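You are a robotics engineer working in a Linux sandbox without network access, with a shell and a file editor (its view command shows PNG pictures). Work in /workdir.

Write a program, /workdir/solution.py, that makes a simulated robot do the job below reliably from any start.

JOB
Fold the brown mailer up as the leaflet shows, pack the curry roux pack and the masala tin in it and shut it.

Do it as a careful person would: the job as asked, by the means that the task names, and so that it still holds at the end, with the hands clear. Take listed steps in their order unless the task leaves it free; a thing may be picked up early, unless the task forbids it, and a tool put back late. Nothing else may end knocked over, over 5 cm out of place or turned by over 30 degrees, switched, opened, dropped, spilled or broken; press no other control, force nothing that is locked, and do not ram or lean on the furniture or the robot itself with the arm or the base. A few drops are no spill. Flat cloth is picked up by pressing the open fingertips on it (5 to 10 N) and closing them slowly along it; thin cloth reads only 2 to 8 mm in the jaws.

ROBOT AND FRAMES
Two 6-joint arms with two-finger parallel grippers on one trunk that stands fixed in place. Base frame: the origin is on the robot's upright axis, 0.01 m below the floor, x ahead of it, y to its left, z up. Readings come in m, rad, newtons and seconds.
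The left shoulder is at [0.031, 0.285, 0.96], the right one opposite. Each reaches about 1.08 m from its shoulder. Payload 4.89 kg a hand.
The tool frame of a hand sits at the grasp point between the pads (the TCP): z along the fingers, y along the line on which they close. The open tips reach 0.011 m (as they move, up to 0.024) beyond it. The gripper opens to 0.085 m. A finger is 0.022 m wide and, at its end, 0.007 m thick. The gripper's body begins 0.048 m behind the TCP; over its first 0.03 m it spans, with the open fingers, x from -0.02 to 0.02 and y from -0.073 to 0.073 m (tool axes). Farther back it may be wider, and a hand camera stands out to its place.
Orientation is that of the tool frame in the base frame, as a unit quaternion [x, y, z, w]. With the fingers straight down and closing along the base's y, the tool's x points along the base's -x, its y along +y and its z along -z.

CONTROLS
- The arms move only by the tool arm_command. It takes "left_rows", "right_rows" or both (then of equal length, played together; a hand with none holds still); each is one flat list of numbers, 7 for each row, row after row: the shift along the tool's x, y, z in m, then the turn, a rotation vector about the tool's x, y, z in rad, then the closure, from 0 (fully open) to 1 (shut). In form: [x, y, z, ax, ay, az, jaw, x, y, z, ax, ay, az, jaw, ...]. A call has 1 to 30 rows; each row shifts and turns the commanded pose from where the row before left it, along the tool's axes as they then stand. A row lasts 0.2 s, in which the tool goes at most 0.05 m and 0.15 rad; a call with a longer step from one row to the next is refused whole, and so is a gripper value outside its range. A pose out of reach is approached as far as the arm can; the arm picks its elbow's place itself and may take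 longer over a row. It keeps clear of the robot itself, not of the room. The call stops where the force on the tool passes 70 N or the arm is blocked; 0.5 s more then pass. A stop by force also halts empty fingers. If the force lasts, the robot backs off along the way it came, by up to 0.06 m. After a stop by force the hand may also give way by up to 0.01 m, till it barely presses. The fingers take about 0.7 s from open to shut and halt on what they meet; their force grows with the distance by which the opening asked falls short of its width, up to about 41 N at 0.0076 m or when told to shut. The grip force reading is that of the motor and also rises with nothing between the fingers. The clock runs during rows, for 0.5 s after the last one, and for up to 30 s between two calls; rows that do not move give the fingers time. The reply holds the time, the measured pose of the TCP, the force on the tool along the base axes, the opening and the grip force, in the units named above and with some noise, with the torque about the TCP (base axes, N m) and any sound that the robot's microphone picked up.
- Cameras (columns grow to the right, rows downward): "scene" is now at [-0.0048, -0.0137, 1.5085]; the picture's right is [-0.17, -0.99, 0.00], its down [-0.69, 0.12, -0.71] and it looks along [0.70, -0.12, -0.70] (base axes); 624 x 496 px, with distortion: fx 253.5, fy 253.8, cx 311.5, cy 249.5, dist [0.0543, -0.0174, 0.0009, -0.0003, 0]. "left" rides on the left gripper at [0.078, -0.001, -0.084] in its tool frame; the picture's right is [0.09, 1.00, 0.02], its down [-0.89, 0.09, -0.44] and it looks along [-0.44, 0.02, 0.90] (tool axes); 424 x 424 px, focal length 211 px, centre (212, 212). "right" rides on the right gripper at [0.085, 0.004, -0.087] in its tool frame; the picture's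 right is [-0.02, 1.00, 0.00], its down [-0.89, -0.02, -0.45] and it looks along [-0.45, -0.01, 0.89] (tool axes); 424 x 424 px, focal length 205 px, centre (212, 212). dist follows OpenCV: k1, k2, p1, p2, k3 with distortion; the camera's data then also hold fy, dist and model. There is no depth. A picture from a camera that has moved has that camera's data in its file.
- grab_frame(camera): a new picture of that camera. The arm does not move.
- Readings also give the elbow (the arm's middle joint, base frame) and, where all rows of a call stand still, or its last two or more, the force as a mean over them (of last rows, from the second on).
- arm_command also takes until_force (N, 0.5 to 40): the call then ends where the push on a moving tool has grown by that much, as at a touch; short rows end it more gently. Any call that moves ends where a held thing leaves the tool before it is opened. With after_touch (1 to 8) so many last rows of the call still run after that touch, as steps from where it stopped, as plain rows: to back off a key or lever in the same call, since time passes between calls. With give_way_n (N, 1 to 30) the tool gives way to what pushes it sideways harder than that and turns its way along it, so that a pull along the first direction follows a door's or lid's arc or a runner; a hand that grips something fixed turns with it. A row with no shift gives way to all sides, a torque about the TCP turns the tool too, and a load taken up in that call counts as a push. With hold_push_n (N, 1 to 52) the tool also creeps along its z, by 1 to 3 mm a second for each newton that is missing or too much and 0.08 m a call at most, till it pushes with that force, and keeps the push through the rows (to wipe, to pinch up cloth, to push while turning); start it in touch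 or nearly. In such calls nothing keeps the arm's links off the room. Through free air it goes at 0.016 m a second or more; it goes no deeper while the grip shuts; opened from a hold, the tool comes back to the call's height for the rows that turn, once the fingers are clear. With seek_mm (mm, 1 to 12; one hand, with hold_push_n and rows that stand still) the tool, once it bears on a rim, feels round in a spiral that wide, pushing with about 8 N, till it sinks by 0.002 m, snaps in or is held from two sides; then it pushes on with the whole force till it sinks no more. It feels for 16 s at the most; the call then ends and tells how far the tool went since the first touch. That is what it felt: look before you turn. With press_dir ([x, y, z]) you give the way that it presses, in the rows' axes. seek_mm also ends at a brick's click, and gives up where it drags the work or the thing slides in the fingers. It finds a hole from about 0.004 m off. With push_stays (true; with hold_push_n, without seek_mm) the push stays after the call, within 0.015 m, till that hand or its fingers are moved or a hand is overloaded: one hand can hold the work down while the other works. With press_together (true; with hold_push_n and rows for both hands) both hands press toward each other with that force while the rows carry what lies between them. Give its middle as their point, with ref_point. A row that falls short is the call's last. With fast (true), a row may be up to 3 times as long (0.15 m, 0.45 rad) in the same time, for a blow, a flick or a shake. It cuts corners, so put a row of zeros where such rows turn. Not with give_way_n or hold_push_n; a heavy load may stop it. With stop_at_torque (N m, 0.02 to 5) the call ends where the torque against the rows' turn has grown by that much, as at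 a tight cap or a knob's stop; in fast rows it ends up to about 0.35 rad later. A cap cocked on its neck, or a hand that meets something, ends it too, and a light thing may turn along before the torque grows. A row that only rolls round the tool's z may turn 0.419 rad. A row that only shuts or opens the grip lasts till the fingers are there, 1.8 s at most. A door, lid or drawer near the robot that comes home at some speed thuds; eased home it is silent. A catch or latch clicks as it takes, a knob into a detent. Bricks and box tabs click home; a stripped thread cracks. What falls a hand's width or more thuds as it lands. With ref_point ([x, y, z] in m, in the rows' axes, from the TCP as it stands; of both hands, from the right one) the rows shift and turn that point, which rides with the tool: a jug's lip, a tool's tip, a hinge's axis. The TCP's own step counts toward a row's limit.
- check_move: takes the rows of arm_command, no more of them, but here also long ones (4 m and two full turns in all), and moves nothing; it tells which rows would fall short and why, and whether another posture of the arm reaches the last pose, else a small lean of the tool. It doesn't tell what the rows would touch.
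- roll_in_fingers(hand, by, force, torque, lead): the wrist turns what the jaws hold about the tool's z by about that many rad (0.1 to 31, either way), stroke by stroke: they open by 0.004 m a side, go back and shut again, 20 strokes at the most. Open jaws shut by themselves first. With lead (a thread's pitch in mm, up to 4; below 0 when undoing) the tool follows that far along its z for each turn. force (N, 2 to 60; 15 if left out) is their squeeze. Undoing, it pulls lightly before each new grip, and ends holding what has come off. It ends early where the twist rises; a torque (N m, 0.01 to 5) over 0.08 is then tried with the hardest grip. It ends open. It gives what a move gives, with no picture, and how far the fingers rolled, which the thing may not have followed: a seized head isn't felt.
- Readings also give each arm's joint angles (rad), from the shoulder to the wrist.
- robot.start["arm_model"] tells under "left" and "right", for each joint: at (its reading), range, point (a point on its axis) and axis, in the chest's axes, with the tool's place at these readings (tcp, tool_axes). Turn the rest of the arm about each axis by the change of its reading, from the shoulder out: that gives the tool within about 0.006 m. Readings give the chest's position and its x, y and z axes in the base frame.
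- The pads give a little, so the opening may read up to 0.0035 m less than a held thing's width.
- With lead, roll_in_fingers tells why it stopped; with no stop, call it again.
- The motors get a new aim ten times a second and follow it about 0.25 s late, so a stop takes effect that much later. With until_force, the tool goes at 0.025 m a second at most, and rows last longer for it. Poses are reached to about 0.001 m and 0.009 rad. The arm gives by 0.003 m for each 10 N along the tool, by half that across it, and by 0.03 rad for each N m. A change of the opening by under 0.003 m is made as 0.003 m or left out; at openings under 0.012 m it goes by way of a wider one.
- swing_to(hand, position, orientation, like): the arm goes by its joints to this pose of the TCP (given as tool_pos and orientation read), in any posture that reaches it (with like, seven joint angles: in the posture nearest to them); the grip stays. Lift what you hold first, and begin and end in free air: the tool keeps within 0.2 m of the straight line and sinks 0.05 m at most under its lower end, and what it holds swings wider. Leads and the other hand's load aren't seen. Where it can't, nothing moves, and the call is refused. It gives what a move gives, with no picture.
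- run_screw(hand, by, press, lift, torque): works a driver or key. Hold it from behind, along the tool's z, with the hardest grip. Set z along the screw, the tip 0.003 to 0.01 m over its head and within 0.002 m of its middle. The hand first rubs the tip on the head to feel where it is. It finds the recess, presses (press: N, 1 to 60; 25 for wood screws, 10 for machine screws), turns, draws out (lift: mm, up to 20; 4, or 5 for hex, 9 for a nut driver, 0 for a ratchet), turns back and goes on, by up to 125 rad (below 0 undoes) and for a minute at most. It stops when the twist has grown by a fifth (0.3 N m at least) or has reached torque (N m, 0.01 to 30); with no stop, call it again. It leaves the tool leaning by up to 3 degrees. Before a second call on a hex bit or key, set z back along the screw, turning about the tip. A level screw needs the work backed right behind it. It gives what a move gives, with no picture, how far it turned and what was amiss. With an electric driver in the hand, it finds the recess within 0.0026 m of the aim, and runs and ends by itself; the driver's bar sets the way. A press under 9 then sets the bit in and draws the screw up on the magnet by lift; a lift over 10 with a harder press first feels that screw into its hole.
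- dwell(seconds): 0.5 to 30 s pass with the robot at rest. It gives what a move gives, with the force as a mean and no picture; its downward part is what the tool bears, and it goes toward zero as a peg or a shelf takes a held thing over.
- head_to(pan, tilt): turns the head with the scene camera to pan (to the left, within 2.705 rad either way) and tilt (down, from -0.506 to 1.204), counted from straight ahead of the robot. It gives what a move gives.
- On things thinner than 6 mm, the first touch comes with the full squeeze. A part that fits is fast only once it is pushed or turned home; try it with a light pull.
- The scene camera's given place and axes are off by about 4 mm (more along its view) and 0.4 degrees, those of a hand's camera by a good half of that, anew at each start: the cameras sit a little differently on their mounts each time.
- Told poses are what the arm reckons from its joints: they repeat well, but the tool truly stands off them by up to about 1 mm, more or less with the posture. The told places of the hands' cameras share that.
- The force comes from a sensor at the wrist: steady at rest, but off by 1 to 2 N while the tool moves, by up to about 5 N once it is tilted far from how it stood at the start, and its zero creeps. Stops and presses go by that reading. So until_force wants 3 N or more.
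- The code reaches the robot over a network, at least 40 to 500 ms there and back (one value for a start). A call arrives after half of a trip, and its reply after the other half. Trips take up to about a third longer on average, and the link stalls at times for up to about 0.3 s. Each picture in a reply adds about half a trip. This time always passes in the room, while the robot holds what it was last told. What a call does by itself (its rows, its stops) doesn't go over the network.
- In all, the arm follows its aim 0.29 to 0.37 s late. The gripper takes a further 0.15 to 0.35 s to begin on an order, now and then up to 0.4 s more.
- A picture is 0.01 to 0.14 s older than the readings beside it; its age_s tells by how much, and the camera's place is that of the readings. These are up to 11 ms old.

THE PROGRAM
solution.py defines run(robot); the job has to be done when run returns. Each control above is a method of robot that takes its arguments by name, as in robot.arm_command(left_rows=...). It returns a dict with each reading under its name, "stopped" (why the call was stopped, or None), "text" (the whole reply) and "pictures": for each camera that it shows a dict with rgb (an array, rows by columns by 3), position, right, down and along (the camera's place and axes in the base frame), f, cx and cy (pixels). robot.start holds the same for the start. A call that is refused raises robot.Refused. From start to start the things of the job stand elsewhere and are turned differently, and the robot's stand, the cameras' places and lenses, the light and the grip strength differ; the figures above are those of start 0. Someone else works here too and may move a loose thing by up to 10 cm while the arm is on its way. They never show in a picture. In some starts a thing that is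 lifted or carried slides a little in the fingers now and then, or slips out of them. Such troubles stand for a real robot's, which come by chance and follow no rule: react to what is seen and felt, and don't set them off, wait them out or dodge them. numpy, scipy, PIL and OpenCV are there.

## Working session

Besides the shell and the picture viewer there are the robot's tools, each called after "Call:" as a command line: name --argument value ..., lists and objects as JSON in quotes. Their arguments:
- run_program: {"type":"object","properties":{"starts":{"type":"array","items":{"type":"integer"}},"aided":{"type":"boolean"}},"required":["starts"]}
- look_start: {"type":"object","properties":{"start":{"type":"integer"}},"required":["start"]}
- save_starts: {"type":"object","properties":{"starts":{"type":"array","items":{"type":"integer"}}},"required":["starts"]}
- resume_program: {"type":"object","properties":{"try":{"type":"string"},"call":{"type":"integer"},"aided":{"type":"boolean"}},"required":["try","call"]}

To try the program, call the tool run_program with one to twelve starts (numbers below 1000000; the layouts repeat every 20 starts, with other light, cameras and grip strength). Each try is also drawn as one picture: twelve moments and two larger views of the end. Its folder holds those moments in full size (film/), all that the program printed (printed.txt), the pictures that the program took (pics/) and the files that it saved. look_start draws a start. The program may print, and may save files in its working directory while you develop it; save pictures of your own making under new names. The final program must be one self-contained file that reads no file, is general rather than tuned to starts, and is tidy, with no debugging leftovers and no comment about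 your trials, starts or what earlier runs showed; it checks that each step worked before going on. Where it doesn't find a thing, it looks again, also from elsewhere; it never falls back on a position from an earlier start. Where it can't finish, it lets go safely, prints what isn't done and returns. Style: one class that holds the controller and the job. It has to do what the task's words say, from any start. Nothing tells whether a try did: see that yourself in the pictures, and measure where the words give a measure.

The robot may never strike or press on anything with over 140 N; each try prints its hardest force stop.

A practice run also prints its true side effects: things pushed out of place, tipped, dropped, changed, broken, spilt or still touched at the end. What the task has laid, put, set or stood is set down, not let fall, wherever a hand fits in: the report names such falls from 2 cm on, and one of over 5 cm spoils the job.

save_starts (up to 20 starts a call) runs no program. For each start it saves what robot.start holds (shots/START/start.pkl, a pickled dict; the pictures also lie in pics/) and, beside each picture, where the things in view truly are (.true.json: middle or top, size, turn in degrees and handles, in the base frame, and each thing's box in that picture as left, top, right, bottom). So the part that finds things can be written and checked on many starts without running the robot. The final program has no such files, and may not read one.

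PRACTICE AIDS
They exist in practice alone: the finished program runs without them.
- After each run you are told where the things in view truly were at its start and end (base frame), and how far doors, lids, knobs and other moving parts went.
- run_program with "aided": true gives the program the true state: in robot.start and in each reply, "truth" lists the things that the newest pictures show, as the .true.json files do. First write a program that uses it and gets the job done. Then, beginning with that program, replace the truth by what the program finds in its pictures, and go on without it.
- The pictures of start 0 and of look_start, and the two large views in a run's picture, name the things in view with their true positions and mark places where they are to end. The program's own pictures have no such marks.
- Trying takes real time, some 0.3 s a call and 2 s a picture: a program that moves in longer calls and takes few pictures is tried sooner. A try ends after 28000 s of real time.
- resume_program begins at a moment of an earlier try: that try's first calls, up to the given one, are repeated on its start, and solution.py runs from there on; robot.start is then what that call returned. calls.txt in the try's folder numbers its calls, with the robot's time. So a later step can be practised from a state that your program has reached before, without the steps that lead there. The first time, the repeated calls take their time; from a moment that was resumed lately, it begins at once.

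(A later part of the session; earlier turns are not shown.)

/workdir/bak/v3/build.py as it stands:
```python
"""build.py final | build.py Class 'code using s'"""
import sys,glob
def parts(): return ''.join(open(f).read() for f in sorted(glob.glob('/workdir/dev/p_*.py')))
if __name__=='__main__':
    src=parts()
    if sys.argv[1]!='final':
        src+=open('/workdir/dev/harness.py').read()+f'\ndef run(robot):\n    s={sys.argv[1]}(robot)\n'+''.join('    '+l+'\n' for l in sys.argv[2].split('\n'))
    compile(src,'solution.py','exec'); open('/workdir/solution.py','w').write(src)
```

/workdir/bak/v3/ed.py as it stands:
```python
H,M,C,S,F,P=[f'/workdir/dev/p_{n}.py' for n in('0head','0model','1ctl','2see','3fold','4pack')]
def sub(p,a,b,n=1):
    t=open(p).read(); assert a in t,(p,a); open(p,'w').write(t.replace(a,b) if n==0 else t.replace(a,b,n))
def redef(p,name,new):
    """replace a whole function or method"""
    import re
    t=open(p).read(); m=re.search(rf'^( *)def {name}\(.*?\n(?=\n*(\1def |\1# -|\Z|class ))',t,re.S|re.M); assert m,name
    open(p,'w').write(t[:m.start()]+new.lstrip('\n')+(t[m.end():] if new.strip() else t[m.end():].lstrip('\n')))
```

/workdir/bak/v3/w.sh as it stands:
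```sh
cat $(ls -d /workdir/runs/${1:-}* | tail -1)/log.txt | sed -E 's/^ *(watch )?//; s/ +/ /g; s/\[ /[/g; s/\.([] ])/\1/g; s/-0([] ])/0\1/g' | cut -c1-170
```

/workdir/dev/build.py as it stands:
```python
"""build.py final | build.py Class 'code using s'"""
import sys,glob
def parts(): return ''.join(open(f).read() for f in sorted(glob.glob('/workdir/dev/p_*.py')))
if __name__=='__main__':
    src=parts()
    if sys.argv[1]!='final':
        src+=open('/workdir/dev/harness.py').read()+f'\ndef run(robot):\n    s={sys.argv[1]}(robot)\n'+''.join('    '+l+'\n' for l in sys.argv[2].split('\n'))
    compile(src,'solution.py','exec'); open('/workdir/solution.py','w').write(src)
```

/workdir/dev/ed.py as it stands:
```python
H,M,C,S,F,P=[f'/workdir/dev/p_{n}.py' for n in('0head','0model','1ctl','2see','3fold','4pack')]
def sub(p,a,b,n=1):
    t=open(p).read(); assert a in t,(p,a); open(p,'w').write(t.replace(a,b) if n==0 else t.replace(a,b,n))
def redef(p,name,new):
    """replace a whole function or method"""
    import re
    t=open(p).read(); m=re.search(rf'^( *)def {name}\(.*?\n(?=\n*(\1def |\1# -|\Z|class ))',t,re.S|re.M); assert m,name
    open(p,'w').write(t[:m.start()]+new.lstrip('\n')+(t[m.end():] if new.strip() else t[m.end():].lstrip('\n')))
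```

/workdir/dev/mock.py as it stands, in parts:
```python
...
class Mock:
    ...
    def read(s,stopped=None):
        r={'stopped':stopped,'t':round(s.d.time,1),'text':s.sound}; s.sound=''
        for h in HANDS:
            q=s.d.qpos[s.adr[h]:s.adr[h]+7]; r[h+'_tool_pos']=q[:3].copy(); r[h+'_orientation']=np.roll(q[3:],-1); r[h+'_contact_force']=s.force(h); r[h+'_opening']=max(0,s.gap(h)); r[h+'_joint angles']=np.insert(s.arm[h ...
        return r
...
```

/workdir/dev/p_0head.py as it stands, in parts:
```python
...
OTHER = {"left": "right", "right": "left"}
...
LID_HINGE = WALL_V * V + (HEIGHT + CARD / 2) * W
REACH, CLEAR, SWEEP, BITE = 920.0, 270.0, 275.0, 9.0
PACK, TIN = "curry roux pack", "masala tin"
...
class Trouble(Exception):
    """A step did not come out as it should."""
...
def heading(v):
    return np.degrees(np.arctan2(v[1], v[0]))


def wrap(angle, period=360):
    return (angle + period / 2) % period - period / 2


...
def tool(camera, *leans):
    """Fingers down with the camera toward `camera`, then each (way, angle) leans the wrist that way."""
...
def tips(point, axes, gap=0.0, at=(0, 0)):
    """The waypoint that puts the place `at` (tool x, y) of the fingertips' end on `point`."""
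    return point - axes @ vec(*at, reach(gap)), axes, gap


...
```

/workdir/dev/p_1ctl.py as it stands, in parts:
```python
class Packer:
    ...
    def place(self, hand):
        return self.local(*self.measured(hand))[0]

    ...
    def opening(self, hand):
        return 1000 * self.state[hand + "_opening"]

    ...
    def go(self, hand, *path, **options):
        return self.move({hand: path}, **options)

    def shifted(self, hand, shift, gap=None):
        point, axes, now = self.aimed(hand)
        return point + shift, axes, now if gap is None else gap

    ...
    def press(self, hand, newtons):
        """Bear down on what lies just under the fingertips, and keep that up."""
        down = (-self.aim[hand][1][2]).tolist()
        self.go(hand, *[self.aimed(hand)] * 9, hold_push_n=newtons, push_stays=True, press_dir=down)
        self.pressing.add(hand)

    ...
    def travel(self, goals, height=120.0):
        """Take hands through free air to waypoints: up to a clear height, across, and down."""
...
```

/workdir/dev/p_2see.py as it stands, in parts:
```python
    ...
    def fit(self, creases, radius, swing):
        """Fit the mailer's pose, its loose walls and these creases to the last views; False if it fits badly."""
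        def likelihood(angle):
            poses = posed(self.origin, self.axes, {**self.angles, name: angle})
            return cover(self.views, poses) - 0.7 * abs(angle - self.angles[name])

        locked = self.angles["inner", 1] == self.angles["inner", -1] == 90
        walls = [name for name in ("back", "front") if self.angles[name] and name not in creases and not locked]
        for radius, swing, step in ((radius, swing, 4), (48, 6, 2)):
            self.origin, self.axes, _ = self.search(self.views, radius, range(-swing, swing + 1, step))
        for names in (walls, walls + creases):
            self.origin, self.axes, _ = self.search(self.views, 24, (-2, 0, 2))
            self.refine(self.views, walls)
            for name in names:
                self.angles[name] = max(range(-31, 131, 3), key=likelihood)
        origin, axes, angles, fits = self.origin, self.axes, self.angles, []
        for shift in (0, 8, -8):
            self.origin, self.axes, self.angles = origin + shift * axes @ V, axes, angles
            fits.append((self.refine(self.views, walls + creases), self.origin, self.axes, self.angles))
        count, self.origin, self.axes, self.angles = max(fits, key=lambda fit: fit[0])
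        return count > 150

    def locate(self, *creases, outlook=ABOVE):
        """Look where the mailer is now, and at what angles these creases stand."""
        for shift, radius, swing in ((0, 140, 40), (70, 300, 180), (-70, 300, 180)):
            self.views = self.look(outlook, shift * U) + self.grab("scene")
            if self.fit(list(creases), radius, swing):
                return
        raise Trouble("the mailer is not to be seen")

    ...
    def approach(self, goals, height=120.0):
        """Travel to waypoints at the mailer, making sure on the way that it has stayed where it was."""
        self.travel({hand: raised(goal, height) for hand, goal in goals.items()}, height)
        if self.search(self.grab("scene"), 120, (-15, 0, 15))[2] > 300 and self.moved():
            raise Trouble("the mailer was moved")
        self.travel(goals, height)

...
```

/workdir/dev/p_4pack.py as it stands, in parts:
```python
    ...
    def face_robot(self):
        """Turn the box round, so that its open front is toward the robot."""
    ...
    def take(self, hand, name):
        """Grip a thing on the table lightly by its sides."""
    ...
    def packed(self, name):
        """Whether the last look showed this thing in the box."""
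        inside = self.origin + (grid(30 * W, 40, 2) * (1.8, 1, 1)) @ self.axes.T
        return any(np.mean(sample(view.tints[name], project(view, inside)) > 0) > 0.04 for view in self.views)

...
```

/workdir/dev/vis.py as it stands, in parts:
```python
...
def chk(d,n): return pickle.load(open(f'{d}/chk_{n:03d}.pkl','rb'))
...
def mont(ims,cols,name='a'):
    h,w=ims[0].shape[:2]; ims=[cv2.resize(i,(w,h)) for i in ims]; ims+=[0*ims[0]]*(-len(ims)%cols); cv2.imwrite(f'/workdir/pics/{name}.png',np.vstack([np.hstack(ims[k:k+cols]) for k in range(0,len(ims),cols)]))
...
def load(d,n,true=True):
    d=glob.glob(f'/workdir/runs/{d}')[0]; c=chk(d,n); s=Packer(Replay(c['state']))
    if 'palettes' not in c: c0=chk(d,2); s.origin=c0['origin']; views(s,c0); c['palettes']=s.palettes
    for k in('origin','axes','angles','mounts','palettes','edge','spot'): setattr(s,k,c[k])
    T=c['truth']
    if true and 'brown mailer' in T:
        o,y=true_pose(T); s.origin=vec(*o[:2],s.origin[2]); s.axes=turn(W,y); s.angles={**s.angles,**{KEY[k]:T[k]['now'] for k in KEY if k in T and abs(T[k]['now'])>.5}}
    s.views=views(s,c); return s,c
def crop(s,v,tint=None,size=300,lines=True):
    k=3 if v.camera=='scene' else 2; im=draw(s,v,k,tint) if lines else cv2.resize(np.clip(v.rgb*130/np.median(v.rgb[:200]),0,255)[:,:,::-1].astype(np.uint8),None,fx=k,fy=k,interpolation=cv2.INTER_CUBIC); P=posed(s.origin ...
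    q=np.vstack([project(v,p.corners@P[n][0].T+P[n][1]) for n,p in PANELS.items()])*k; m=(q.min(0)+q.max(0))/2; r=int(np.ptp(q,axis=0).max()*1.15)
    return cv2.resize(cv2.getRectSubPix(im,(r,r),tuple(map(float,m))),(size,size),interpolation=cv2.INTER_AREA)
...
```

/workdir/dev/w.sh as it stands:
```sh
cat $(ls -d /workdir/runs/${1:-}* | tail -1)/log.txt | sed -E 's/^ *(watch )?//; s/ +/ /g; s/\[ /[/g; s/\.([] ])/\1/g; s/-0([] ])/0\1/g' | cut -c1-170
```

View /workdir/pics/a.png

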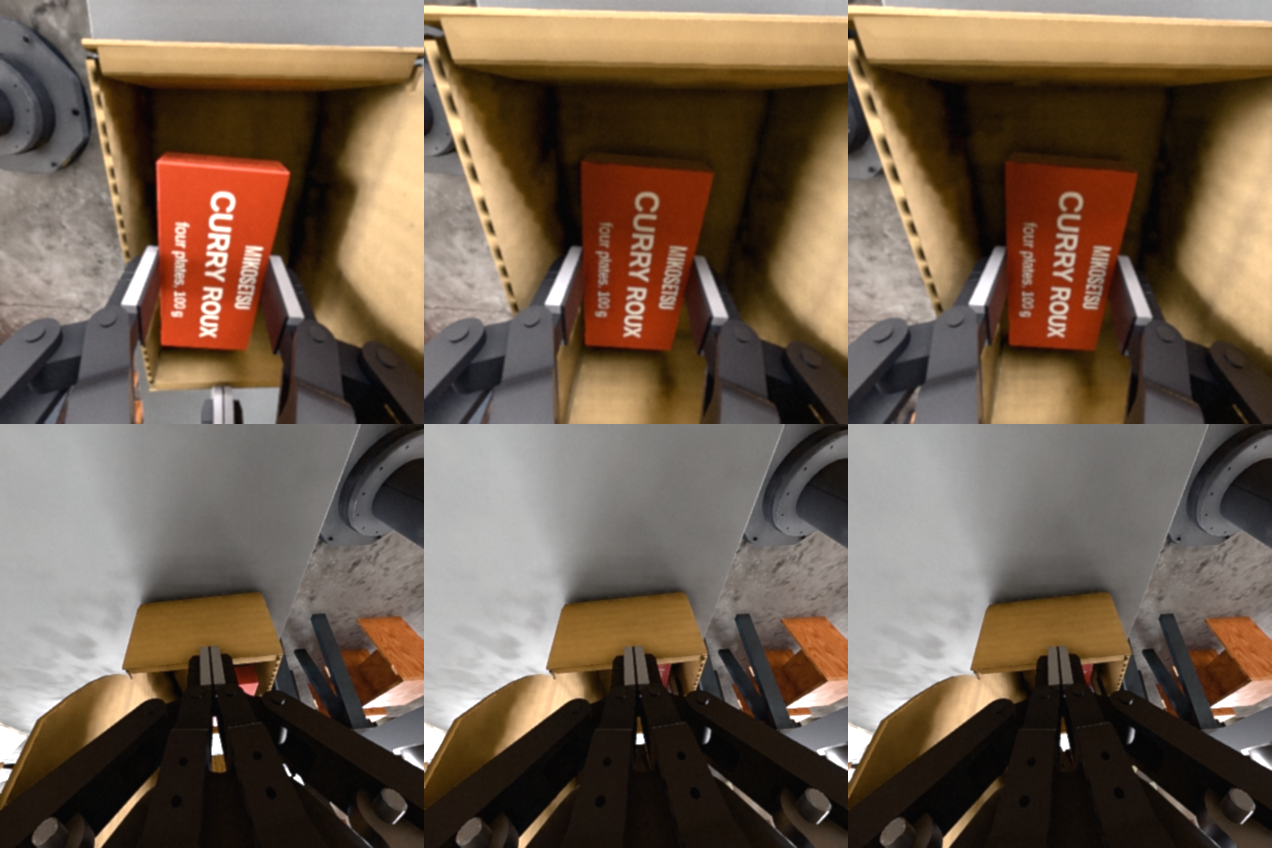

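```bash
cd /workdir && cat > /tmp/a.py <<'E'
exec(open('/workdir/dev/vis.py').read())
for d in sorted(glob.glob('/workdir/runs/037*'))+glob.glob('/workdir/runs/038*'):
    o=[]
    for n in range(1,len(glob.glob(d+'/chk*'))+1):
        c=chk(d,n); m=c['truth'].get('brown mailer')
        if m and c['tag'] in('curry','masal','w') and c['state']['t']>500: o.append(f"{n}{c['tag'][0]}{((1000*np.array(m['centre'])-c['origin'])@c['axes'])[:2].round()}{wrap(m['yaw']-heading(c['axes'][:,0])):.0f}")
    print(d[-8:],*o)
E
python3 /tmp/a.py; for s in 103 107 114 118; do sh dev/w.sh 037_start$s | sed -n '/== packing the curry/,$p' | grep ' loc ' | sed -E 's/.* d (\[.*\] -?[0-9]+) err.*/\1/' | tr '\n' ';'; echo; done
```

```text
start103 25c[-0.  4.]3 26c[-0.  4.]3 27c[-0.  4.]3 29m[-1.  1.]-1 30m[-1.  1.]-1 31m[-1.  1.]-1
start107 19c[2. 5.]4 20c[2. 5.]4 21c[2. 5.]4 22c[2. 5.]4 23c[2. 5.]4 25m[-1.  1.]-2 26m[-1.  1.]-2 27m[-1.  1.]-2
start114 31c[1. 4.]4 32c[1. 4.]4 33c[1. 4.]4 34c[1. 4.]4 35c[1. 4.]4 37m[-1.  3.]-1 38m[-1.  3.]-1 39m[-1.  3.]-1
start118 21c[4. 4.]3 22c[3. 4.]3 23c[3. 4.]4 25m[1. 2.]-1 26m[1. 2.]-1 27m[1. 2.]-1
start118 1w[3. 4.]4 2w[3. 4.]4 3w[3. 3.]4 4w[3. 3.]4 5w[3. 3.]5 6w[3. 3.]5
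[2 -1] 1;[0 4] 3;[0 2] -1;[0 0] 0;[0 1] 0;[0 2] 0;[0 -1] -1;[0 0] 3;
[1 -1] 1;[1 1] 7;[0 2] -2;[0 0] 0;[0 0] 0;[0 2] 0;[0 -2] 0;[0 0] 4;
[1 0] 0;[2 4] 4;[0 5] -1;[-1 0] 0;[-1 2] 0;[0 2] 0;[0 -2] 0;[0 0] 4;
[-2 0] 0;[2 4] 4;[0 3] -2;[0 1] 0;[0 0] 0;[0 2] 0;[0 -2] 0;[0 -1] 4;
```

```bash
cd /workdir && grep -n "def pack" -A 24 dev/p_4pack.py | sed -n '1,40p' && grep -n "def hold_rim" -A 6 dev/p_4pack.py
```

```text
43:    def packed(self, name):
44-        """Whether the last look showed this thing in the box."""
45-        inside = self.origin + (grid(30 * W, 40, 2) * (1.8, 1, 1)) @ self.axes.T
46-        return any(np.mean(sample(view.tints[name], project(view, inside)) > 0) > 0.04 for view in self.views)
47-
48:    def pack(self, hand, name):
49-        """Carry a thing low over the table to the box's side, lift it over the wall, and set it down inside."""
50-        if self.packed(name):
51-            return
52-        self.face_robot()
53-        self.hold_rim(OTHER[hand], 12)
54-        self.take(hand, name)
55-        out, gap, width = self.out(hand), self.gap[hand], self.opening(hand)
56-        point, axes = (12 * W - 6 * V, tool(out, (-V, 3))) if name == PACK else (25 * W, tool(-V))
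57-        lifted = self.shifted(hand, 14 * W)
58-        aside = self.shifted(hand, 14 * W + max(0, 260 - lifted[0] @ out) * out)
59-        self.go(hand, lifted, step=5)
60-        self.go(hand, aside, step=25)
61-        self.travel({hand: tips(260 * out - 25 * V + 24 * W, axes, gap)}, 0)
62-        self.go(hand, *[tips(across * out - 25 * V + up * W, axes, gap) for across, up in ((185, 24), (185, 95), (0, 95))],
63-                tips(point + (95 - point[2]) * -axes[:, 2], axes, gap), step=25)
64-        self.go(hand, tips(point, axes, gap), step=4, until_force=6)
65-        self.go(hand, *[self.shifted(hand, 0, width + extra) for extra in (0, 4, 7.5, 7.5, 7.5)])
66-        self.go(hand, self.shifted(hand, -90 * axes[:, 2]), self.shifted(hand, -90 * axes[:, 2] - 20 * V), step=15)
67-        self.locate()
68-        if not self.packed(name):
69-            raise Trouble(f"the {name} is not to be seen in the box")
70-
71-    # -------------------------------------------------------------- shutting
72-
108:    def hold_rim(self, hand, newtons=40):
109-        """Bear down on a side wall's outer corner, clear of the lid."""
110-        out = self.out(hand)
111-        self.approach({hand: tips(89 * out + 5 * V + 70 * W, tool(out, (out, 22)), at=(-11, 0))})
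112-        self.press(hand, newtons)
113-
114-    def crease_tuck(self, hand):
```

```bash
cd /workdir && python3 - <<'E'
exec(open('dev/ed.py').read())
redef(P,'pack','''
    def bring_over(self, hand, axes):
        """Carry the held thing low over the table to the box's side, and lift it over the wall."""
        out, gap, lifted = self.out(hand), self.gap[hand], self.shifted(hand, 14 * W)
        self.go(hand, lifted, step=5)
        self.go(hand, self.shifted(hand, max(0, 260 - lifted[0] @ out) * out), step=25)
        self.travel({hand: tips(260 * out - 25 * V + 24 * W, axes, gap)}, 0)
        self.go(hand, *[tips(across * out - 25 * V + up * W, axes, gap)
                        for across, up in ((185, 24), (185, OVER_RIM), (0, OVER_RIM))], step=25)

    def set_down(self, hand, point, axes):
        """Lower the held thing into the box, a little aside if a finger lands on a wall, and let it go."""
        gap, width = self.gap[hand], self.opening(hand)
        for aside in (0, 5, -5):
            goal = tips(point + aside * V, axes, gap)
            self.go(hand, (goal[0] + (point[2] - OVER_RIM) * axes[:, 2], axes, gap), step=15)
            self.go(hand, goal, step=4, until_force=7)
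            if (self.place(hand) - goal[0])[2] < 19:
                break
        else:
            raise Trouble("the fingers do not get into the box")
        self.go(hand, *[self.shifted(hand, 0, width + extra) for extra in (0, 4, 7.5, 7.5, 7.5)])
        self.go(hand, *[self.shifted(hand, -90 * axes[:, 2] - forward * V) for forward in (0, 20)], step=15)

    def pack(self, hand, name):
        """Put a thing into the box, which the other hand holds down; the tin goes on top of the pack."""
        if self.packed(name):
            return
        point, axes = (12 * W - 5 * V, tool(-U, (-V, 3))) if name == PACK else (25 * W, tool(-V))
        self.face_robot()
        self.hold_rim(OTHER[hand], -25, 12)
        self.take(hand, name)
        self.bring_over(hand, axes)
        self.set_down(hand, point, axes)
        self.locate()
        if not self.packed(name):
            raise Trouble(f"the {name} is not to be seen in the box")
''')
redef(P,'hold_rim','''
    def hold_rim(self, hand, along=5, newtons=40):
        """Bear down on a side wall's outer corner, this far toward the lid from its middle."""
        out = self.out(hand)
        self.approach({hand: tips(89 * out + along * V + 70 * W, tool(out, (out, 22)), at=(-11, 0))})
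        self.press(hand, newtons)
''')
sub(H,"REACH, CLEAR, SWEEP, BITE = 920.0, 270.0, 275.0, 9.0","REACH, CLEAR, SWEEP, BITE, OVER_RIM = 920.0, 270.0, 275.0, 9.0, 95.0")
sub(S,"self.angles[name] = max(range(-31, 131, 3), key=likelihood)","self.angles[name] = max(range(-31, 93 if name == \"lid\" else 131, 3), key=likelihood)")
E
python3 - <<'E'
import numpy as np
exec(open('/workdir/dev/vis.py').read())
s,c=load('037_start118',24,False); print('out(left) facing robot', s.out('left'))
E
python3 dev/build.py Seen 's.run()'
```

```text
out(left) facing robot [-1. -0. -0.]
```

Call:
run_program --starts '[100,101,105,111,113,119]' --aided true

```text
start 100: the program ran to its end; ended at 1044 s after 371 calls; force stops 0; side effects: none; picture: runs/039_start100/film.png
truly, at the start (base frame, m): brown mailer middle [0.708, 0.024, 0.751], turned -97.0 degrees; curry roux pack middle [0.942, 0.215, 0.759], turned -31.0 degrees; brown mailer inside top [0.712, 0.024, 0.753], turned -97.0 degrees; masala tin middle [0.789, -0.364, 0.759], turned -104.0 degrees; brown mailer left front ear middle [0.64, 0.146, 0.751], turned to -0.0 degrees (shut 90.0, open 0.0); brown mailer left inner wall middle [0.731, 0.217, 0.751], turned to -0.0 degrees (shut 90.0, open 0.0); brown mailer left wall top middle [0.727, 0.183, 0.751], turned to -0.0 degrees (shut 90.0, open 0.0); brown mailer left outer wall middle [0.722, 0.148, 0.751], turned to -0.0 degrees (shut 90.0, open 0.0); brown mailer right inner wall middle [0.685, -0.168, 0.751], turned to -0.0 degrees (shut 90.0, open 0.0); brown mailer right wall top middle [0.689, -0.134, 0.751], turned to -0.0 degrees (shut 90.0, open 0.0); brown mailer front wall middle [0.625, 0.034, 0.751], turned to 0.0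 degrees (shut 90.0, open 0.0); brown mailer right outer wall middle [0.693, -0.1, 0.751], turned to -0.0 degrees (shut 90.0, open 0.0); brown mailer left back ear middle [0.802, 0.126, 0.751], turned to 0.0 degrees (shut 90.0, open 0.0); brown mailer right back ear middle [0.775, -0.097, 0.751], turned to 0.0 degrees (shut 90.0, open 0.0); brown mailer right lid wing middle [0.858, -0.1, 0.751], turned to 0.0 degrees (shut 90.0, open 0.0); brown mailer right front ear middle [0.613, -0.078, 0.751], turned to -0.0 degrees (shut 90.0, open 0.0)
truly, at the end (base frame, m): brown mailer left wall top middle [0.654, 0.091, 0.814], turned to 92.8 degrees (shut 90.0, open 0.0); brown mailer right wall top middle [0.667, -0.089, 0.814], turned to 93.5 degrees (shut 90.0, open 0.0); brown mailer left lid wing middle [0.656, 0.079, 0.789], turned to 100.2 degrees (shut 90.0, open 0.0); brown mailer right lid wing middle [0.667, -0.076, 0.789], turned to 100.3 degrees (shut 90.0, open 0.0); brown mailer left outer wall middle [0.653, 0.095, 0.783], turned to 89.6 degrees (shut 90.0, open 0.0); brown mailer right outer wall middle [0.667, -0.092, 0.783], turned to 89.6 degrees (shut 90.0, open 0.0); brown mailer left inner wall middle [0.654, 0.088, 0.783], turned to 86.5 degrees (shut 90.0, open 0.0); brown mailer right inner wall middle [0.666, -0.085, 0.783], turned to 85.9 degrees (shut 90.0, open 0.0); brown mailer lid middle [0.66, 0.001, 0.812], turned to 91.5 degrees (shut 90.0, open 0.0); brown mailer back wall middle [0.711, 0.005, 0.783], turned to 91.2 degrees (shut 90.0, open 0.0); brown mailer front wall middle [0.608, -0.002, 0.783], turned to 89.2 degrees (shut 90.0, open 0.0)
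truly, parts that move: brown mailer left front ear turns from 90 (shut) to 0 (open) degrees: -0 at the start, -41.8 to 166.6 on the way, 89.5 at the end; brown mailer left inner wall turns from 90 (shut) to 0 (open) degrees: -0 at the start, -0 to 102.5 on the way, 86.5 at the end; brown mailer left wall top turns from 90 (shut) to 0 (open) degrees: -0 at the start, -0 to 98.6 on the way, 92.8 at the end; brown mailer left outer wall turns from 90 (shut) to 0 (open) degrees: -0 at the start, -0.1 to 90.6 on the way, 89.6 at the end; brown mailer right inner wall turns from 90 (shut) to 0 (open) degrees: -0 at the start, -0 to 102.9 on the way, 85.9 at the end; brown mailer right wall top turns from 90 (shut) to 0 (open) degrees: -0 at the start, -0 to 98.4 on the way, 93.5 at the end; brown mailer front wall turns from 90 (shut) to 0 (open) degrees: 0 at the start, 0 to 150.2 on the way, 89.2 at the end; brown mailer right outer wall turns from 90 (shut) to 0 (open) degrees: -0 at the start, -0 to 90.5 on the way, 89.6 at the end

start 101: the program ran to its end; ended at 980 s after 396 calls; force stops 0; side effects: none; picture: runs/039_start101/film.png
truly, at the start (base frame, m): brown mailer middle [0.792, 0.099, 0.747], turned -114.0 degrees; curry roux pack middle [1.046, 0.371, 0.756], turned 179.0 degrees; brown mailer inside top [0.796, 0.097, 0.749], turned -114.0 degrees; masala tin middle [0.856, -0.26, 0.755], turned -94.0 degrees
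truly, at the end (base frame, m): brown mailer left wall top middle [0.685, 0.09, 0.81], turned to 93.2 degrees (shut 90.0, open 0.0); brown mailer right wall top middle [0.698, -0.09, 0.81], turned to 93.6 degrees (shut 90.0, open 0.0); brown mailer left lid wing middle [0.688, 0.078, 0.785], turned to 101.1 degrees (shut 90.0, open 0.0); brown mailer right lid wing middle [0.698, -0.077, 0.785], turned to 99.6 degrees (shut 90.0, open 0.0); brown mailer left outer wall middle [0.685, 0.094, 0.779], turned to 89.6 degrees (shut 90.0, open 0.0); brown mailer right outer wall middle [0.698, -0.093, 0.779], turned to 89.6 degrees (shut 90.0, open 0.0); brown mailer left inner wall middle [0.685, 0.087, 0.779], turned to 86.1 degrees (shut 90.0, open 0.0); brown mailer right inner wall middle [0.697, -0.086, 0.779], turned to 85.7 degrees (shut 90.0, open 0.0); brown mailer lid middle [0.692, 0.0, 0.808], turned to 91.5 degrees (shut 90.0, open 0.0); brown mailer back wall middle [0.742, 0.004, 0.779], turned to 91.2 degrees (shut 90.0, open 0.0); brown mailer front wall middle [0.64, -0.003, 0.779], turned to 89.2 degrees (shut 90.0, open 0.0)
truly, parts that move: brown mailer back wall turns from 90 (shut) to 0 (open) degrees: -0 at the start, -0.1 to 150 on the way, 91.2 at the end; brown mailer right back ear turns from 90 (shut) to 0 (open) degrees: 0 at the start, -35.6 to 159.7 on the way, 90 at the end; brown mailer front wall turns from 90 (shut) to 0 (open) degrees: 0 at the start, 0 to 149.3 on the way, 89.2 at the end; brown mailer left outer wall turns from 90 (shut) to 0 (open) degrees: -0 at the start, -0.1 to 90.7 on the way, 89.6 at the end; brown mailer right lid wing turns from 90 (shut) to 0 (open) degrees: 0 at the start, 0 to 166.8 on the way, 99.6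 at the end; brown mailer right inner wall turns from 90 (shut) to 0 (open) degrees: -0 at the start, -0 to 104.3 on the way, 85.7 at the end; brown mailer right wall top turns from 90 (shut) to 0 (open) degrees: -0 at the start, -0 to 98.5 on the way, 93.6 at the end; brown mailer left back ear turns from 90 (shut) to 0 (open) degrees: 0 at the start, -35.6 to 161.4 on the way, 90 at the end

start 105: the program ran to its end; ended at 1393 s after 562 calls; force stops 0; side effects: none; picture: runs/039_start105/film.png
truly, at the start (base frame, m): brown mailer middle [0.882, -0.16, 0.737], turned 99.0 degrees; curry roux pack middle [0.955, 0.205, 0.745], turned -45.0 degrees; brown mailer inside top [0.878, -0.16, 0.739], turned 99.0 degrees; masala tin middle [0.912, -0.431, 0.745], turned -174.0 degrees; brown mailer left lid wing middle [0.736, -0.29, 0.737], turned to 0.0 degrees (shut 90.0, open 0.0); brown mailer tuck flap middle [0.642, -0.198, 0.737], turned to -0.0 degrees (shut 90.0, open 0.0); brown mailer lid middle [0.719, -0.186, 0.737], turned to -0.0 degrees (shut 90.0, open 0.0); brown mailer left back ear middle [0.819, -0.284, 0.737], turned to 0.0 degrees (shut 90.0, open 0.0); brown mailer back wall middle [0.799, -0.173, 0.737], turned to -0.0 degrees (shut 90.0, open 0.0); brown mailer right lid wing middle [0.703, -0.082, 0.737], turned to 0.0 degrees (shut 90.0, open 0.0)
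truly, at the end (base frame, m): brown mailer right wall top middle [0.731, -0.09, 0.8], turned to 93.6 degrees (shut 90.0, open 0.0); brown mailer left wall top middle [0.718, 0.09, 0.8], turned to 93.0 degrees (shut 90.0, open 0.0); brown mailer right lid wing middle [0.732, -0.078, 0.775], turned to 100.2 degrees (shut 90.0, open 0.0); brown mailer left lid wing middle [0.72, 0.078, 0.775], turned to 99.9 degrees (shut 90.0, open 0.0); brown mailer right outer wall middle [0.731, -0.093, 0.769], turned to 89.6 degrees (shut 90.0, open 0.0); brown mailer left outer wall middle [0.717, 0.093, 0.769], turned to 89.6 degrees (shut 90.0, open 0.0); brown mailer right inner wall middle [0.731, -0.086, 0.769], turned to 85.7 degrees (shut 90.0, open 0.0); brown mailer left inner wall middle [0.718, 0.086, 0.769], turned to 86.4 degrees (shut 90.0, open 0.0); brown mailer lid middle [0.725, 0.0, 0.798], turned to 91.5 degrees (shut 90.0, open 0.0); brown mailer front wall middle [0.673, -0.004, 0.769], turned to 89.2 degrees (shut 90.0, open 0.0); brown mailer back wall middle [0.775, 0.004, 0.769], turned to 91.2 degrees (shut 90.0, open 0.0)
truly, parts that move: brown mailer left lid wing turns from 90 (shut) to 0 (open) degrees: 0 at the start, -0.5 to 167.2 on the way, 99.9 at the end; brown mailer tuck flap turns from 90 (shut) to 0 (open) degrees: -0 at the start, -1.1 to 115.4 on the way, 88.1 at the end; brown mailer lid turns from 90 (shut) to 0 (open) degrees: -0 at the start, -17.9 to 91.5 on the way, 91.5 at the end; brown mailer left back ear turns from 90 (shut) to 0 (open) degrees: 0 at the start, -48.5 to 162 on the way, 89.7 at the end; brown mailer back wall turns from 90 (shut) to 0 (open) degrees: -0 at the start, -0 to 153.3 on the way, 91.2 at the end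; brown mailer right lid wing turns from 90 (shut) to 0 (open) degrees: 0 at the start, 0 to 167.6 on the way, 100.2 at the end; brown mailer right back ear turns from 90 (shut) to 0 (open) degrees: 0 at the start, -48.5 to 159.1 on the way, 90 at the end; brown mailer right inner wall turns from 90 (shut) to 0 (open) degrees: -0 at the start, -0 to 101.9 on the way, 85.7 at the end
Trouble with the first two ears: the crease ('back ear', 1) stands at 12 degrees.
Trouble with the first two ears: the crease ('back ear', 1) stands at -22 degrees.
Trouble with the first side: the crease ('outer', -1) stands at 46 degrees.

start 111: the program ran to its end; ended at 978 s after 420 calls; force stops 0; side effects: none; picture: runs/039_start111/film.png
truly, at the start (base frame, m): brown mailer middle [0.799, -0.044, 0.732], turned 35.0 degrees; curry roux pack middle [0.868, 0.479, 0.74], turned -93.0 degrees; brown mailer inside top [0.797, -0.041, 0.733], turned 35.0 degrees; masala tin middle [1.029, -0.268, 0.739], turned 19.0 degrees; brown mailer tuck flap middle [0.659, 0.153, 0.732], turned to -0.0 degrees (shut 90.0, open 0.0); brown mailer lid middle [0.704, 0.09, 0.732], turned to -0.0 degrees (shut 90.0, open 0.0); brown mailer right lid wing middle [0.79, 0.15, 0.732], turned to 0.0 degrees (shut 90.0, open 0.0); brown mailer left lid wing middle [0.618, 0.029, 0.732], turned to 0.0 degrees (shut 90.0, open 0.0); brown mailer back wall middle [0.751, 0.023, 0.732], turned to -0.0 degrees (shut 90.0, open 0.0); brown mailer right back ear middle [0.844, 0.087, 0.732], turned to 0.0 degrees (shut 90.0, open 0.0); brown mailer left back ear middle [0.66, -0.043, 0.732], turned to 0.0 degrees (shut 90.0, open 0.0); brown mailer right outer wall middle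 [0.901, 0.028, 0.732], turned to -0.0 degrees (shut 90.0, open 0.0)
truly, at the end (base frame, m): brown mailer right wall top middle [0.737, -0.089, 0.794], turned to 93.3 degrees (shut 90.0, open 0.0); brown mailer left wall top middle [0.723, 0.09, 0.794], turned to 93.1 degrees (shut 90.0, open 0.0); brown mailer right lid wing middle [0.738, -0.077, 0.77], turned to 100.1 degrees (shut 90.0, open 0.0); brown mailer left lid wing middle [0.725, 0.078, 0.77], turned to 100.0 degrees (shut 90.0, open 0.0); brown mailer right outer wall middle [0.738, -0.093, 0.763], turned to 89.6 degrees (shut 90.0, open 0.0); brown mailer left outer wall middle [0.722, 0.094, 0.763], turned to 89.6 degrees (shut 90.0, open 0.0); brown mailer right inner wall middle [0.737, -0.086, 0.764], turned to 86.1 degrees (shut 90.0, open 0.0); brown mailer left inner wall middle [0.723, 0.087, 0.764], turned to 86.3 degrees (shut 90.0, open 0.0); brown mailer lid middle [0.73, 0.001, 0.792], turned to 91.5 degrees (shut 90.0, open 0.0); brown mailer front wall middle [0.678, -0.004, 0.763], turned to 89.2 degrees (shut 90.0, open 0.0); brown mailer back wall middle [0.781, 0.005, 0.763], turned to 91.2 degrees (shut 90.0, open 0.0)
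truly, parts that move: brown mailer tuck flap turns from 90 (shut) to 0 (open) degrees: -0 at the start, -1.1 to 115.4 on the way, 88.1 at the end; brown mailer lid turns from 90 (shut) to 0 (open) degrees: -0 at the start, -18.4 to 91.5 on the way, 91.5 at the end; brown mailer right lid wing turns from 90 (shut) to 0 (open) degrees: 0 at the start, 0 to 167.6 on the way, 100.1 at the end; brown mailer left lid wing turns from 90 (shut) to 0 (open) degrees: 0 at the start, 0 to 167.4 on the way, 100 at the end; brown mailer back wall turns from 90 (shut) to 0 (open) degrees: -0 at the start, -0.1 to 149.2 on the way, 91.2 at the end; brown mailer right back ear turns from 90 (shut) to 0 (open) degrees: 0 at the start, -32.4 to 159.1 on the way, 90 at the end; brown mailer left back ear turns from 90 (shut) to 0 (open) degrees: 0 at the start, -32.4 to 160 on the way, 90 at the end; brown mailer right outer wall turns from 90 (shut) to 0 (open) degrees: -0 at the start, -0 to 90.4 on the way, 89.6 at the end

start 113: the program ran to its end; ended at 1107 s after 470 calls; force stops 0; side effects: none; picture: runs/039_start113/film.png
truly, at the start (base frame, m): brown mailer middle [0.807, -0.195, 0.744], turned -162.0 degrees; curry roux pack middle [0.852, 0.13, 0.751], turned 110.0 degrees; brown mailer inside top [0.808, -0.199, 0.745], turned -162.0 degrees; masala tin middle [0.817, -0.578, 0.751], turned -36.0 degrees; brown mailer right lid wing middle [0.756, -0.384, 0.744], turned to 0.0 degrees (shut 90.0, open 0.0); brown mailer right inner wall middle [0.622, -0.254, 0.744], turned to -0.0 degrees (shut 90.0, open 0.0); brown mailer right back ear middle [0.724, -0.307, 0.744], turned to 0.0 degrees (shut 90.0, open 0.0); brown mailer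 right wall top middle [0.655, -0.243, 0.744], turned to -0.0 degrees (shut 90.0, open 0.0); brown mailer right outer wall middle [0.688, -0.233, 0.744], turned to -0.0 degrees (shut 90.0, open 0.0); brown mailer right front ear middle [0.675, -0.151, 0.744], turned to -0.0 degrees (shut 90.0, open 0.0); brown mailer front wall middle [0.782, -0.116, 0.744], turned to 0.0 degrees (shut 90.0, open 0.0); brown mailer lid middle [0.857, -0.352, 0.744], turned to -0.0 degrees (shut 90.0, open 0.0); brown mailer tuck flap middle [0.88, -0.426, 0.744], turned to -0.0 degrees (shut 90.0, open 0.0); brown mailer back wall middle [0.832, -0.275, 0.744], turned to -0.0 degrees (shut 90.0, open 0.0)
truly, at the end (base frame, m): brown mailer left wall top middle [0.665, 0.088, 0.806], turned to 93.1 degrees (shut 90.0, open 0.0); brown mailer right wall top middle [0.678, -0.092, 0.806], turned to 93.2 degrees (shut 90.0, open 0.0); brown mailer left lid wing middle [0.667, 0.076, 0.782], turned to 100.8 degrees (shut 90.0, open 0.0); brown mailer right lid wing middle [0.678, -0.079, 0.782], turned to 99.9 degrees (shut 90.0, open 0.0); brown mailer left outer wall middle [0.664, 0.092, 0.775], turned to 89.6 degrees (shut 90.0, open 0.0); brown mailer right outer wall middle [0.678, -0.095, 0.775], turned to 89.6 degrees (shut 90.0, open 0.0); brown mailer left inner wall middle [0.665, 0.084, 0.776], turned to 86.2 degrees (shut 90.0, open 0.0); brown mailer right inner wall middle [0.678, -0.088, 0.776], turned to 86.1 degrees (shut 90.0, open 0.0); brown mailer lid middle [0.672, -0.002, 0.804], turned to 91.5 degrees (shut 90.0, open 0.0); brown mailer front wall middle [0.619, -0.005, 0.775], turned to 89.2 degrees (shut 90.0, open 0.0); brown mailer back wall middle [0.722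, 0.002, 0.775], turned to 91.2 degrees (shut 90.0, open 0.0)
truly, parts that move: brown mailer right lid wing turns from 90 (shut) to 0 (open) degrees: 0 at the start, 0 to 167.3 on the way, 99.9 at the end; brown mailer right inner wall turns from 90 (shut) to 0 (open) degrees: -0 at the start, -0 to 103.1 on the way, 86.1 at the end; brown mailer right back ear turns from 90 (shut) to 0 (open) degrees: 0 at the start, -42.1 to 159 on the way, 90 at the end; brown mailer right wall top turns from 90 (shut) to 0 (open) degrees: -0 at the start, -0 to 98.4 on the way, 93.2 at the end; brown mailer right outer wall turns from 90 (shut) to 0 (open) degrees: -0 at the start, -0 to 90.4 on the way, 89.6 at the end; brown mailer right front ear turns from 90 (shut) to 0 (open) degrees: -0 at the start, -43.5 to 167.2 on the way, 89.5 at the end; brown mailer front wall turns from 90 (shut) to 0 (open) degrees: 0 at the start, 0 to 150.7 on the way, 89.2 at the end; brown mailer lid turns from 90 (shut) to 0 (open) degrees: -0 at the start, -17.7 to 91.5 on the way, 91.5 at the end
Trouble with packing the masala tin: a move was stopped: stopped in row 14 (right hand): the held thing left the tool; the commanded pose is now the measured one.

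start 119: the program ran to its end; ended at 1001 s after 416 calls; force stops 0; side effects: none; picture: runs/039_start119/film.png
truly, at the start (base frame, m): brown mailer middle [0.771, -0.048, 0.742], turned 149.0 degrees; curry roux pack middle [0.935, 0.224, 0.749], turned -42.0 degrees; brown mailer inside top [0.769, -0.051, 0.744], turned 149.0 degrees; masala tin middle [0.744, -0.398, 0.75], turned 21.0 degrees; brown mailer right inner wall middle [0.604, 0.051, 0.742], turned to -0.0 degrees (shut 90.0, open 0.0); brown mailer right wall top middle [0.633, 0.034, 0.742], turned to -0.0 degrees (shut 90.0, open 0.0); brown mailer right front ear middle [0.715, 0.08, 0.742], turned to -0.0 degrees (shut 90.0, open 0.0); brown mailer right outer wall middle [0.663, 0.016, 0.742], turned to -0.0 degrees (shut 90.0, open 0.0); brown mailer right back ear middle [0.632, -0.06, 0.742], turned to 0.0 degrees (shut 90.0, open 0.0); brown mailer front wall middle [0.813, 0.024, 0.742], turned to 0.0 degrees (shut 90.0, open 0.0)
truly, at the end (base frame, m): brown mailer right wall top middle [0.671, -0.089, 0.805], turned to 93.4 degrees (shut 90.0, open 0.0); brown mailer left wall top middle [0.654, 0.09, 0.805], turned to 93.0 degrees (shut 90.0, open 0.0); brown mailer right lid wing middle [0.672, -0.077, 0.78], turned to 100.4 degrees (shut 90.0, open 0.0); brown mailer left lid wing middle [0.657, 0.078, 0.78], turned to 100.8 degrees (shut 90.0, open 0.0); brown mailer right outer wall middle [0.672, -0.093, 0.774], turned to 89.6 degrees (shut 90.0, open 0.0); brown mailer right inner wall middle [0.671, -0.086, 0.774], turned to 85.9 degrees (shut 90.0, open 0.0); brown mailer left outer wall middle [0.654, 0.094, 0.774], turned to 89.6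 degrees (shut 90.0, open 0.0); brown mailer left inner wall middle [0.655, 0.086, 0.774], turned to 86.4 degrees (shut 90.0, open 0.0); brown mailer lid middle [0.663, 0.001, 0.803], turned to 91.5 degrees (shut 90.0, open 0.0); brown mailer front wall middle [0.611, -0.004, 0.774], turned to 89.2 degrees (shut 90.0, open 0.0); brown mailer tuck flap middle [0.614, -0.004, 0.773], turned to 88.1 degrees (shut 90.0, open 0.0); brown mailer back wall middle [0.713, 0.005, 0.774], turned to 91.2 degrees (shut 90.0, open 0.0)
truly, parts that move: brown mailer right inner wall turns from 90 (shut) to 0 (open) degrees: -0 at the start, -1 to 102.7 on the way, 85.9 at the end; brown mailer right wall top turns from 90 (shut) to 0 (open) degrees: -0 at the start, -1.5 to 98.4 on the way, 93.4 at the end; brown mailer right front ear turns from 90 (shut) to 0 (open) degrees: -0 at the start, -30.8 to 167.4 on the way, 89.5 at the end; brown mailer right outer wall turns from 90 (shut) to 0 (open) degrees: -0 at the start, -0.1 to 90.5 on the way, 89.6 at the end; brown mailer right back ear turns from 90 (shut) to 0 (open) degrees: 0 at the start, -37.9 to 155.7 on the way, 89.9 at the end; brown mailer front wall turns from 90 (shut) to 0 (open) degrees: 0 at the start, 0 to 147.7 on the way, 89.2 at the end; brown mailer left back ear turns from 90 (shut) to 0 (open) degrees: 0 at the start, -37.9 to 159.9 on the way, 90 at the end; brown mailer left outer wall turns from 90 (shut) to 0 (open) degrees: -0 at the start, -0.1 to 90.5 on the way, 89.6 at the end
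```

```bash
cd /workdir && python3 dev/r.py 039
```

```text
039_start100 |mailer@0 #1 n659 err [2.3 -3.2 -0.5] 0.2 |left@48 |right@58 |wall@64 F=90/90 |wall@143 B=89/88 |ears@248 B=76/76 rfe=104/99 rbe=92/95 |ears@326 lfe=100/99 lbe=90/78 |side@402 click@483.8 #14 n572 err [0.3 2.1 -0.5] -0.4 B=90/89 LO=90/90 |side@503 click@587.1 RO=90/90 |pack@607 packed curry [2 -6 13] 0 |tin@727 packed masal [1 2 30] 0 |wing@793 #27 n477 err [-0.1 -2.6 -0.5] -0.1 rw=102/100 |wing@842 #28 n459 err [-0.2 -2.6 -0.5] -0.2 lw=102/100 |flap@889 tuck=50/57 |crease@936 lid=53/50 |lid@979 lid=119/92 tuck=76/88
039_start101 |mailer@0 |left@42 |right@48 |wall@67 F=89/89 |wall@168 B=90/89 |ears@265 B=75/75 rfe=104/101 rbe=92/91 |ears@336 lfe=99/99 lbe=89/78 |side@408 click@481.6 B=91/90 LO=90/90 |side@498 click@573.4 RO=90/90 |pack@592 packed curry [-1 -8 14] 0 |tin@697 packed masal [-1 2 33] 0 |wing@753 #31 n507 err [1.2 -2.1 -0.6] 0.2 rw=102/100 |wing@798 lw=103/101 |flap@843 tuck=59/57 |crease@885 lid=51/51 |lid@923 lid=86/92 tuck=78/88
039_start105 |mailer@0 #1 n625 err [-2.6 2 -1 ] -0.0 |left@44 |right@67 |wall@72 F=88/90 |wall@305 gain B=92/92 |ears@411 B=73/77 rfe=106/101 rbe=12/95 TROUBLE 481.2 Trouble("the crease ('back ear', 1) stands at 12 degrees") |ears@488 rfe=102/101 rbe=-22/78 TROUBLE 559.4 Trouble("the crease ('back ear', 1) stands at -22 degrees") |ears@566 rfe=101/101 rbe=95/78 |ears@640 lfe=94/99 lbe=95/78 |side@709 LO=46/50 TROUBLE 800.9 Trouble("the crease ('outer', -1) stands at 46 degrees") |side@808 F35 click@880.6 B=89/88 LO=89/90 |side@901 click@975.2 RO=90/90 |pack@994 packed curry [-2 -5 13] 0 |tin@1096 packed masal [-0 -0 32] 0 |wing@1156 #45 n494 err [1.3 -2.3 -1 ] 0.3 rw=101/100 |wing@1199 lw=101/100 |flap@1243 tuck=52/57 |crease@1286 lid=53/51 |lid@1325 gain lid=86/92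 tuck=76/88
039_start111 |mailer@0 #1 n599 err [-2.4 -0.7 1.1] -0.2 |left@40 |right@47 |wall@52 F=89/89 |wall@217 B=89/89 |ears@307 B=74/74 rfe=104/100 rbe=92/85 |ears@374 lfe=100/101 lbe=93/95 |side@444 click@513.5 B=90/89 LO=90/90 |side@529 click@599.5 RO=91/90 |pack@617 rfe=90/89 packed curry [-0 -7 12] 0 |tin@694 packed masal [-1 1 30] 0 |wing@763 rw=102/100 |wing@806 lw=103/100 |flap@850 tuck=50/57 |crease@889 lid=56/51 |lid@924 lid=95/92 tuck=84/88
039_start113 |mailer@0 #1 n583 err [4 1.2 -0 ] 0.0 |left@41 |right@80 |wall@85 F=89/90 |wall@271 gain B=91/91 |ears@375 B=74/74 rfe=101/99 rbe=91/79 |ears@445 lfe=92/99 lbe=94/77 |side@517 click@590.9 B=92/91 LO=89/90 |side@608 click@681.9 RO=89/90 |pack@700 packed curry [-2 -6 12] 0 |tin@785 TROUBLE 820.6 Trouble('a move was stopped: stopped in row 14 (right hand): the held thing left the tool; the commanded pose is now |tin@830 packed masal [-1 1 30] 0 |wing@884 rw=100/100 |wing@928 lw=103/101 |flap@972 tuck=54/57 |crease@1013 lid=53/51 |lid@1052 lid=107/92 tuck=84/88
039_start119 |mailer@0 |left@41 |right@47 |wall@53 F=88/88 |wall@214 B=90/90 |ears@306 B=76/76 rfe=103/100 rbe=92/92 |ears@377 lfe=100/100 lbe=92/82 |side@447 click@519.5 B=91/90 LO=90/90 |side@536 click@609.2 RO=90/90 |pack@627 rfe=90/89 packed curry [1 -6 11] 0 |tin@727 packed masal [0 1 29] 0 |wing@781 rw=101/101 |wing@825 lw=104/101 |flap@869 #31 n416 err [-2.6 0.3 0.4] 0.2 tuck=51/56 |crease@910 #32 n393 err [-3 -1.2 0.4] 0.3 lid=54/51 |lid@947 #33 n478 err [-3.2 -1.5 0.4] -0.0 lid=87/92 tuck=78/88
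```

```bash
cd /workdir; rm -rf bak/v4; cp -r dev bak/v4; sh dev/w.sh 039_start105 | sed -n '/== the first two/,/== the second side/p'; cat > /tmp/a.py <<'E'
exec(open('/workdir/dev/vis.py').read())
ims=[]
n=int(sys.argv[1])
s,c=load('039_start105',n)
for t in (0,1): ims+=[crop(s,v,'card' if t else None,420,bool(t)) for v in s.views]
mont(ims,3)
E
python3 /tmp/a.py $(grep 'rbe=12/' runs/039_start105/log.txt | awk '{print $2}')
```

```text
== the first two ears 410.8 maxF 30
[481.2] 22 loc 422 d [-2 0] 0 err [-0.4 0.2 -1 ] 0.1 B=73/77 rfe=106/101 rbe=12/95
TROUBLE 481.2 Trouble("the crease ('back ear', 1) stands at 12 degrees")
[488.0] 23 loc 422 d [0 0] 0 err [-0.6 0.3 -1 ] 0.1
== the first two ears 488.0 maxF 6
[559.4] 24 loc 464 d [0 0] 0 err [-0.6 -0.3 -1 ] 0.3 rfe=102/101 rbe=-22/78
TROUBLE 559.4 Trouble("the crease ('back ear', 1) stands at -22 degrees")
[566.1] 25 loc 462 d [0 0] 0 err [-0.7 -0.2 -1 ] 0.3
== the first two ears 566.1 maxF 7
[639.7] 26 loc 577 d [0 0] 0 err [-0.5 0 -1 ] 0.5 rfe=101/101 rbe=95/78
== the other two ears 639.7 maxF 7
[709.1] 27 loc 628 d [0 -2] 0 err [-0.4 0.1 -1 ] 0.3 lfe=94/99 lbe=95/78
== the first side 709.1 maxF 6
[800.9] 28 loc 242 d [79 -9] 2 err [0.1 0.6 -1 ] 0.4 lbe=90/90 LO=46/50
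TROUBLE 800.9 Trouble("the crease ('outer', -1) stands at 46 degrees")
[807.9] 29 loc 445 d [0 0] 0 err [-0.3 0.1 -1 ] 0.4 lfe=90/90
== the first side 807.9 maxF 35
[816.1] 30 gain 156
t 880.6 TEXT ['heard: click']
[900.7] 31 loc 513 d [0 0] 1 err [-0.1 0.8 -1 ] 0.6 B=89/88 LO=89/90 LT=90/93 LI=90/86
== the second side 900.7 maxF 22
```

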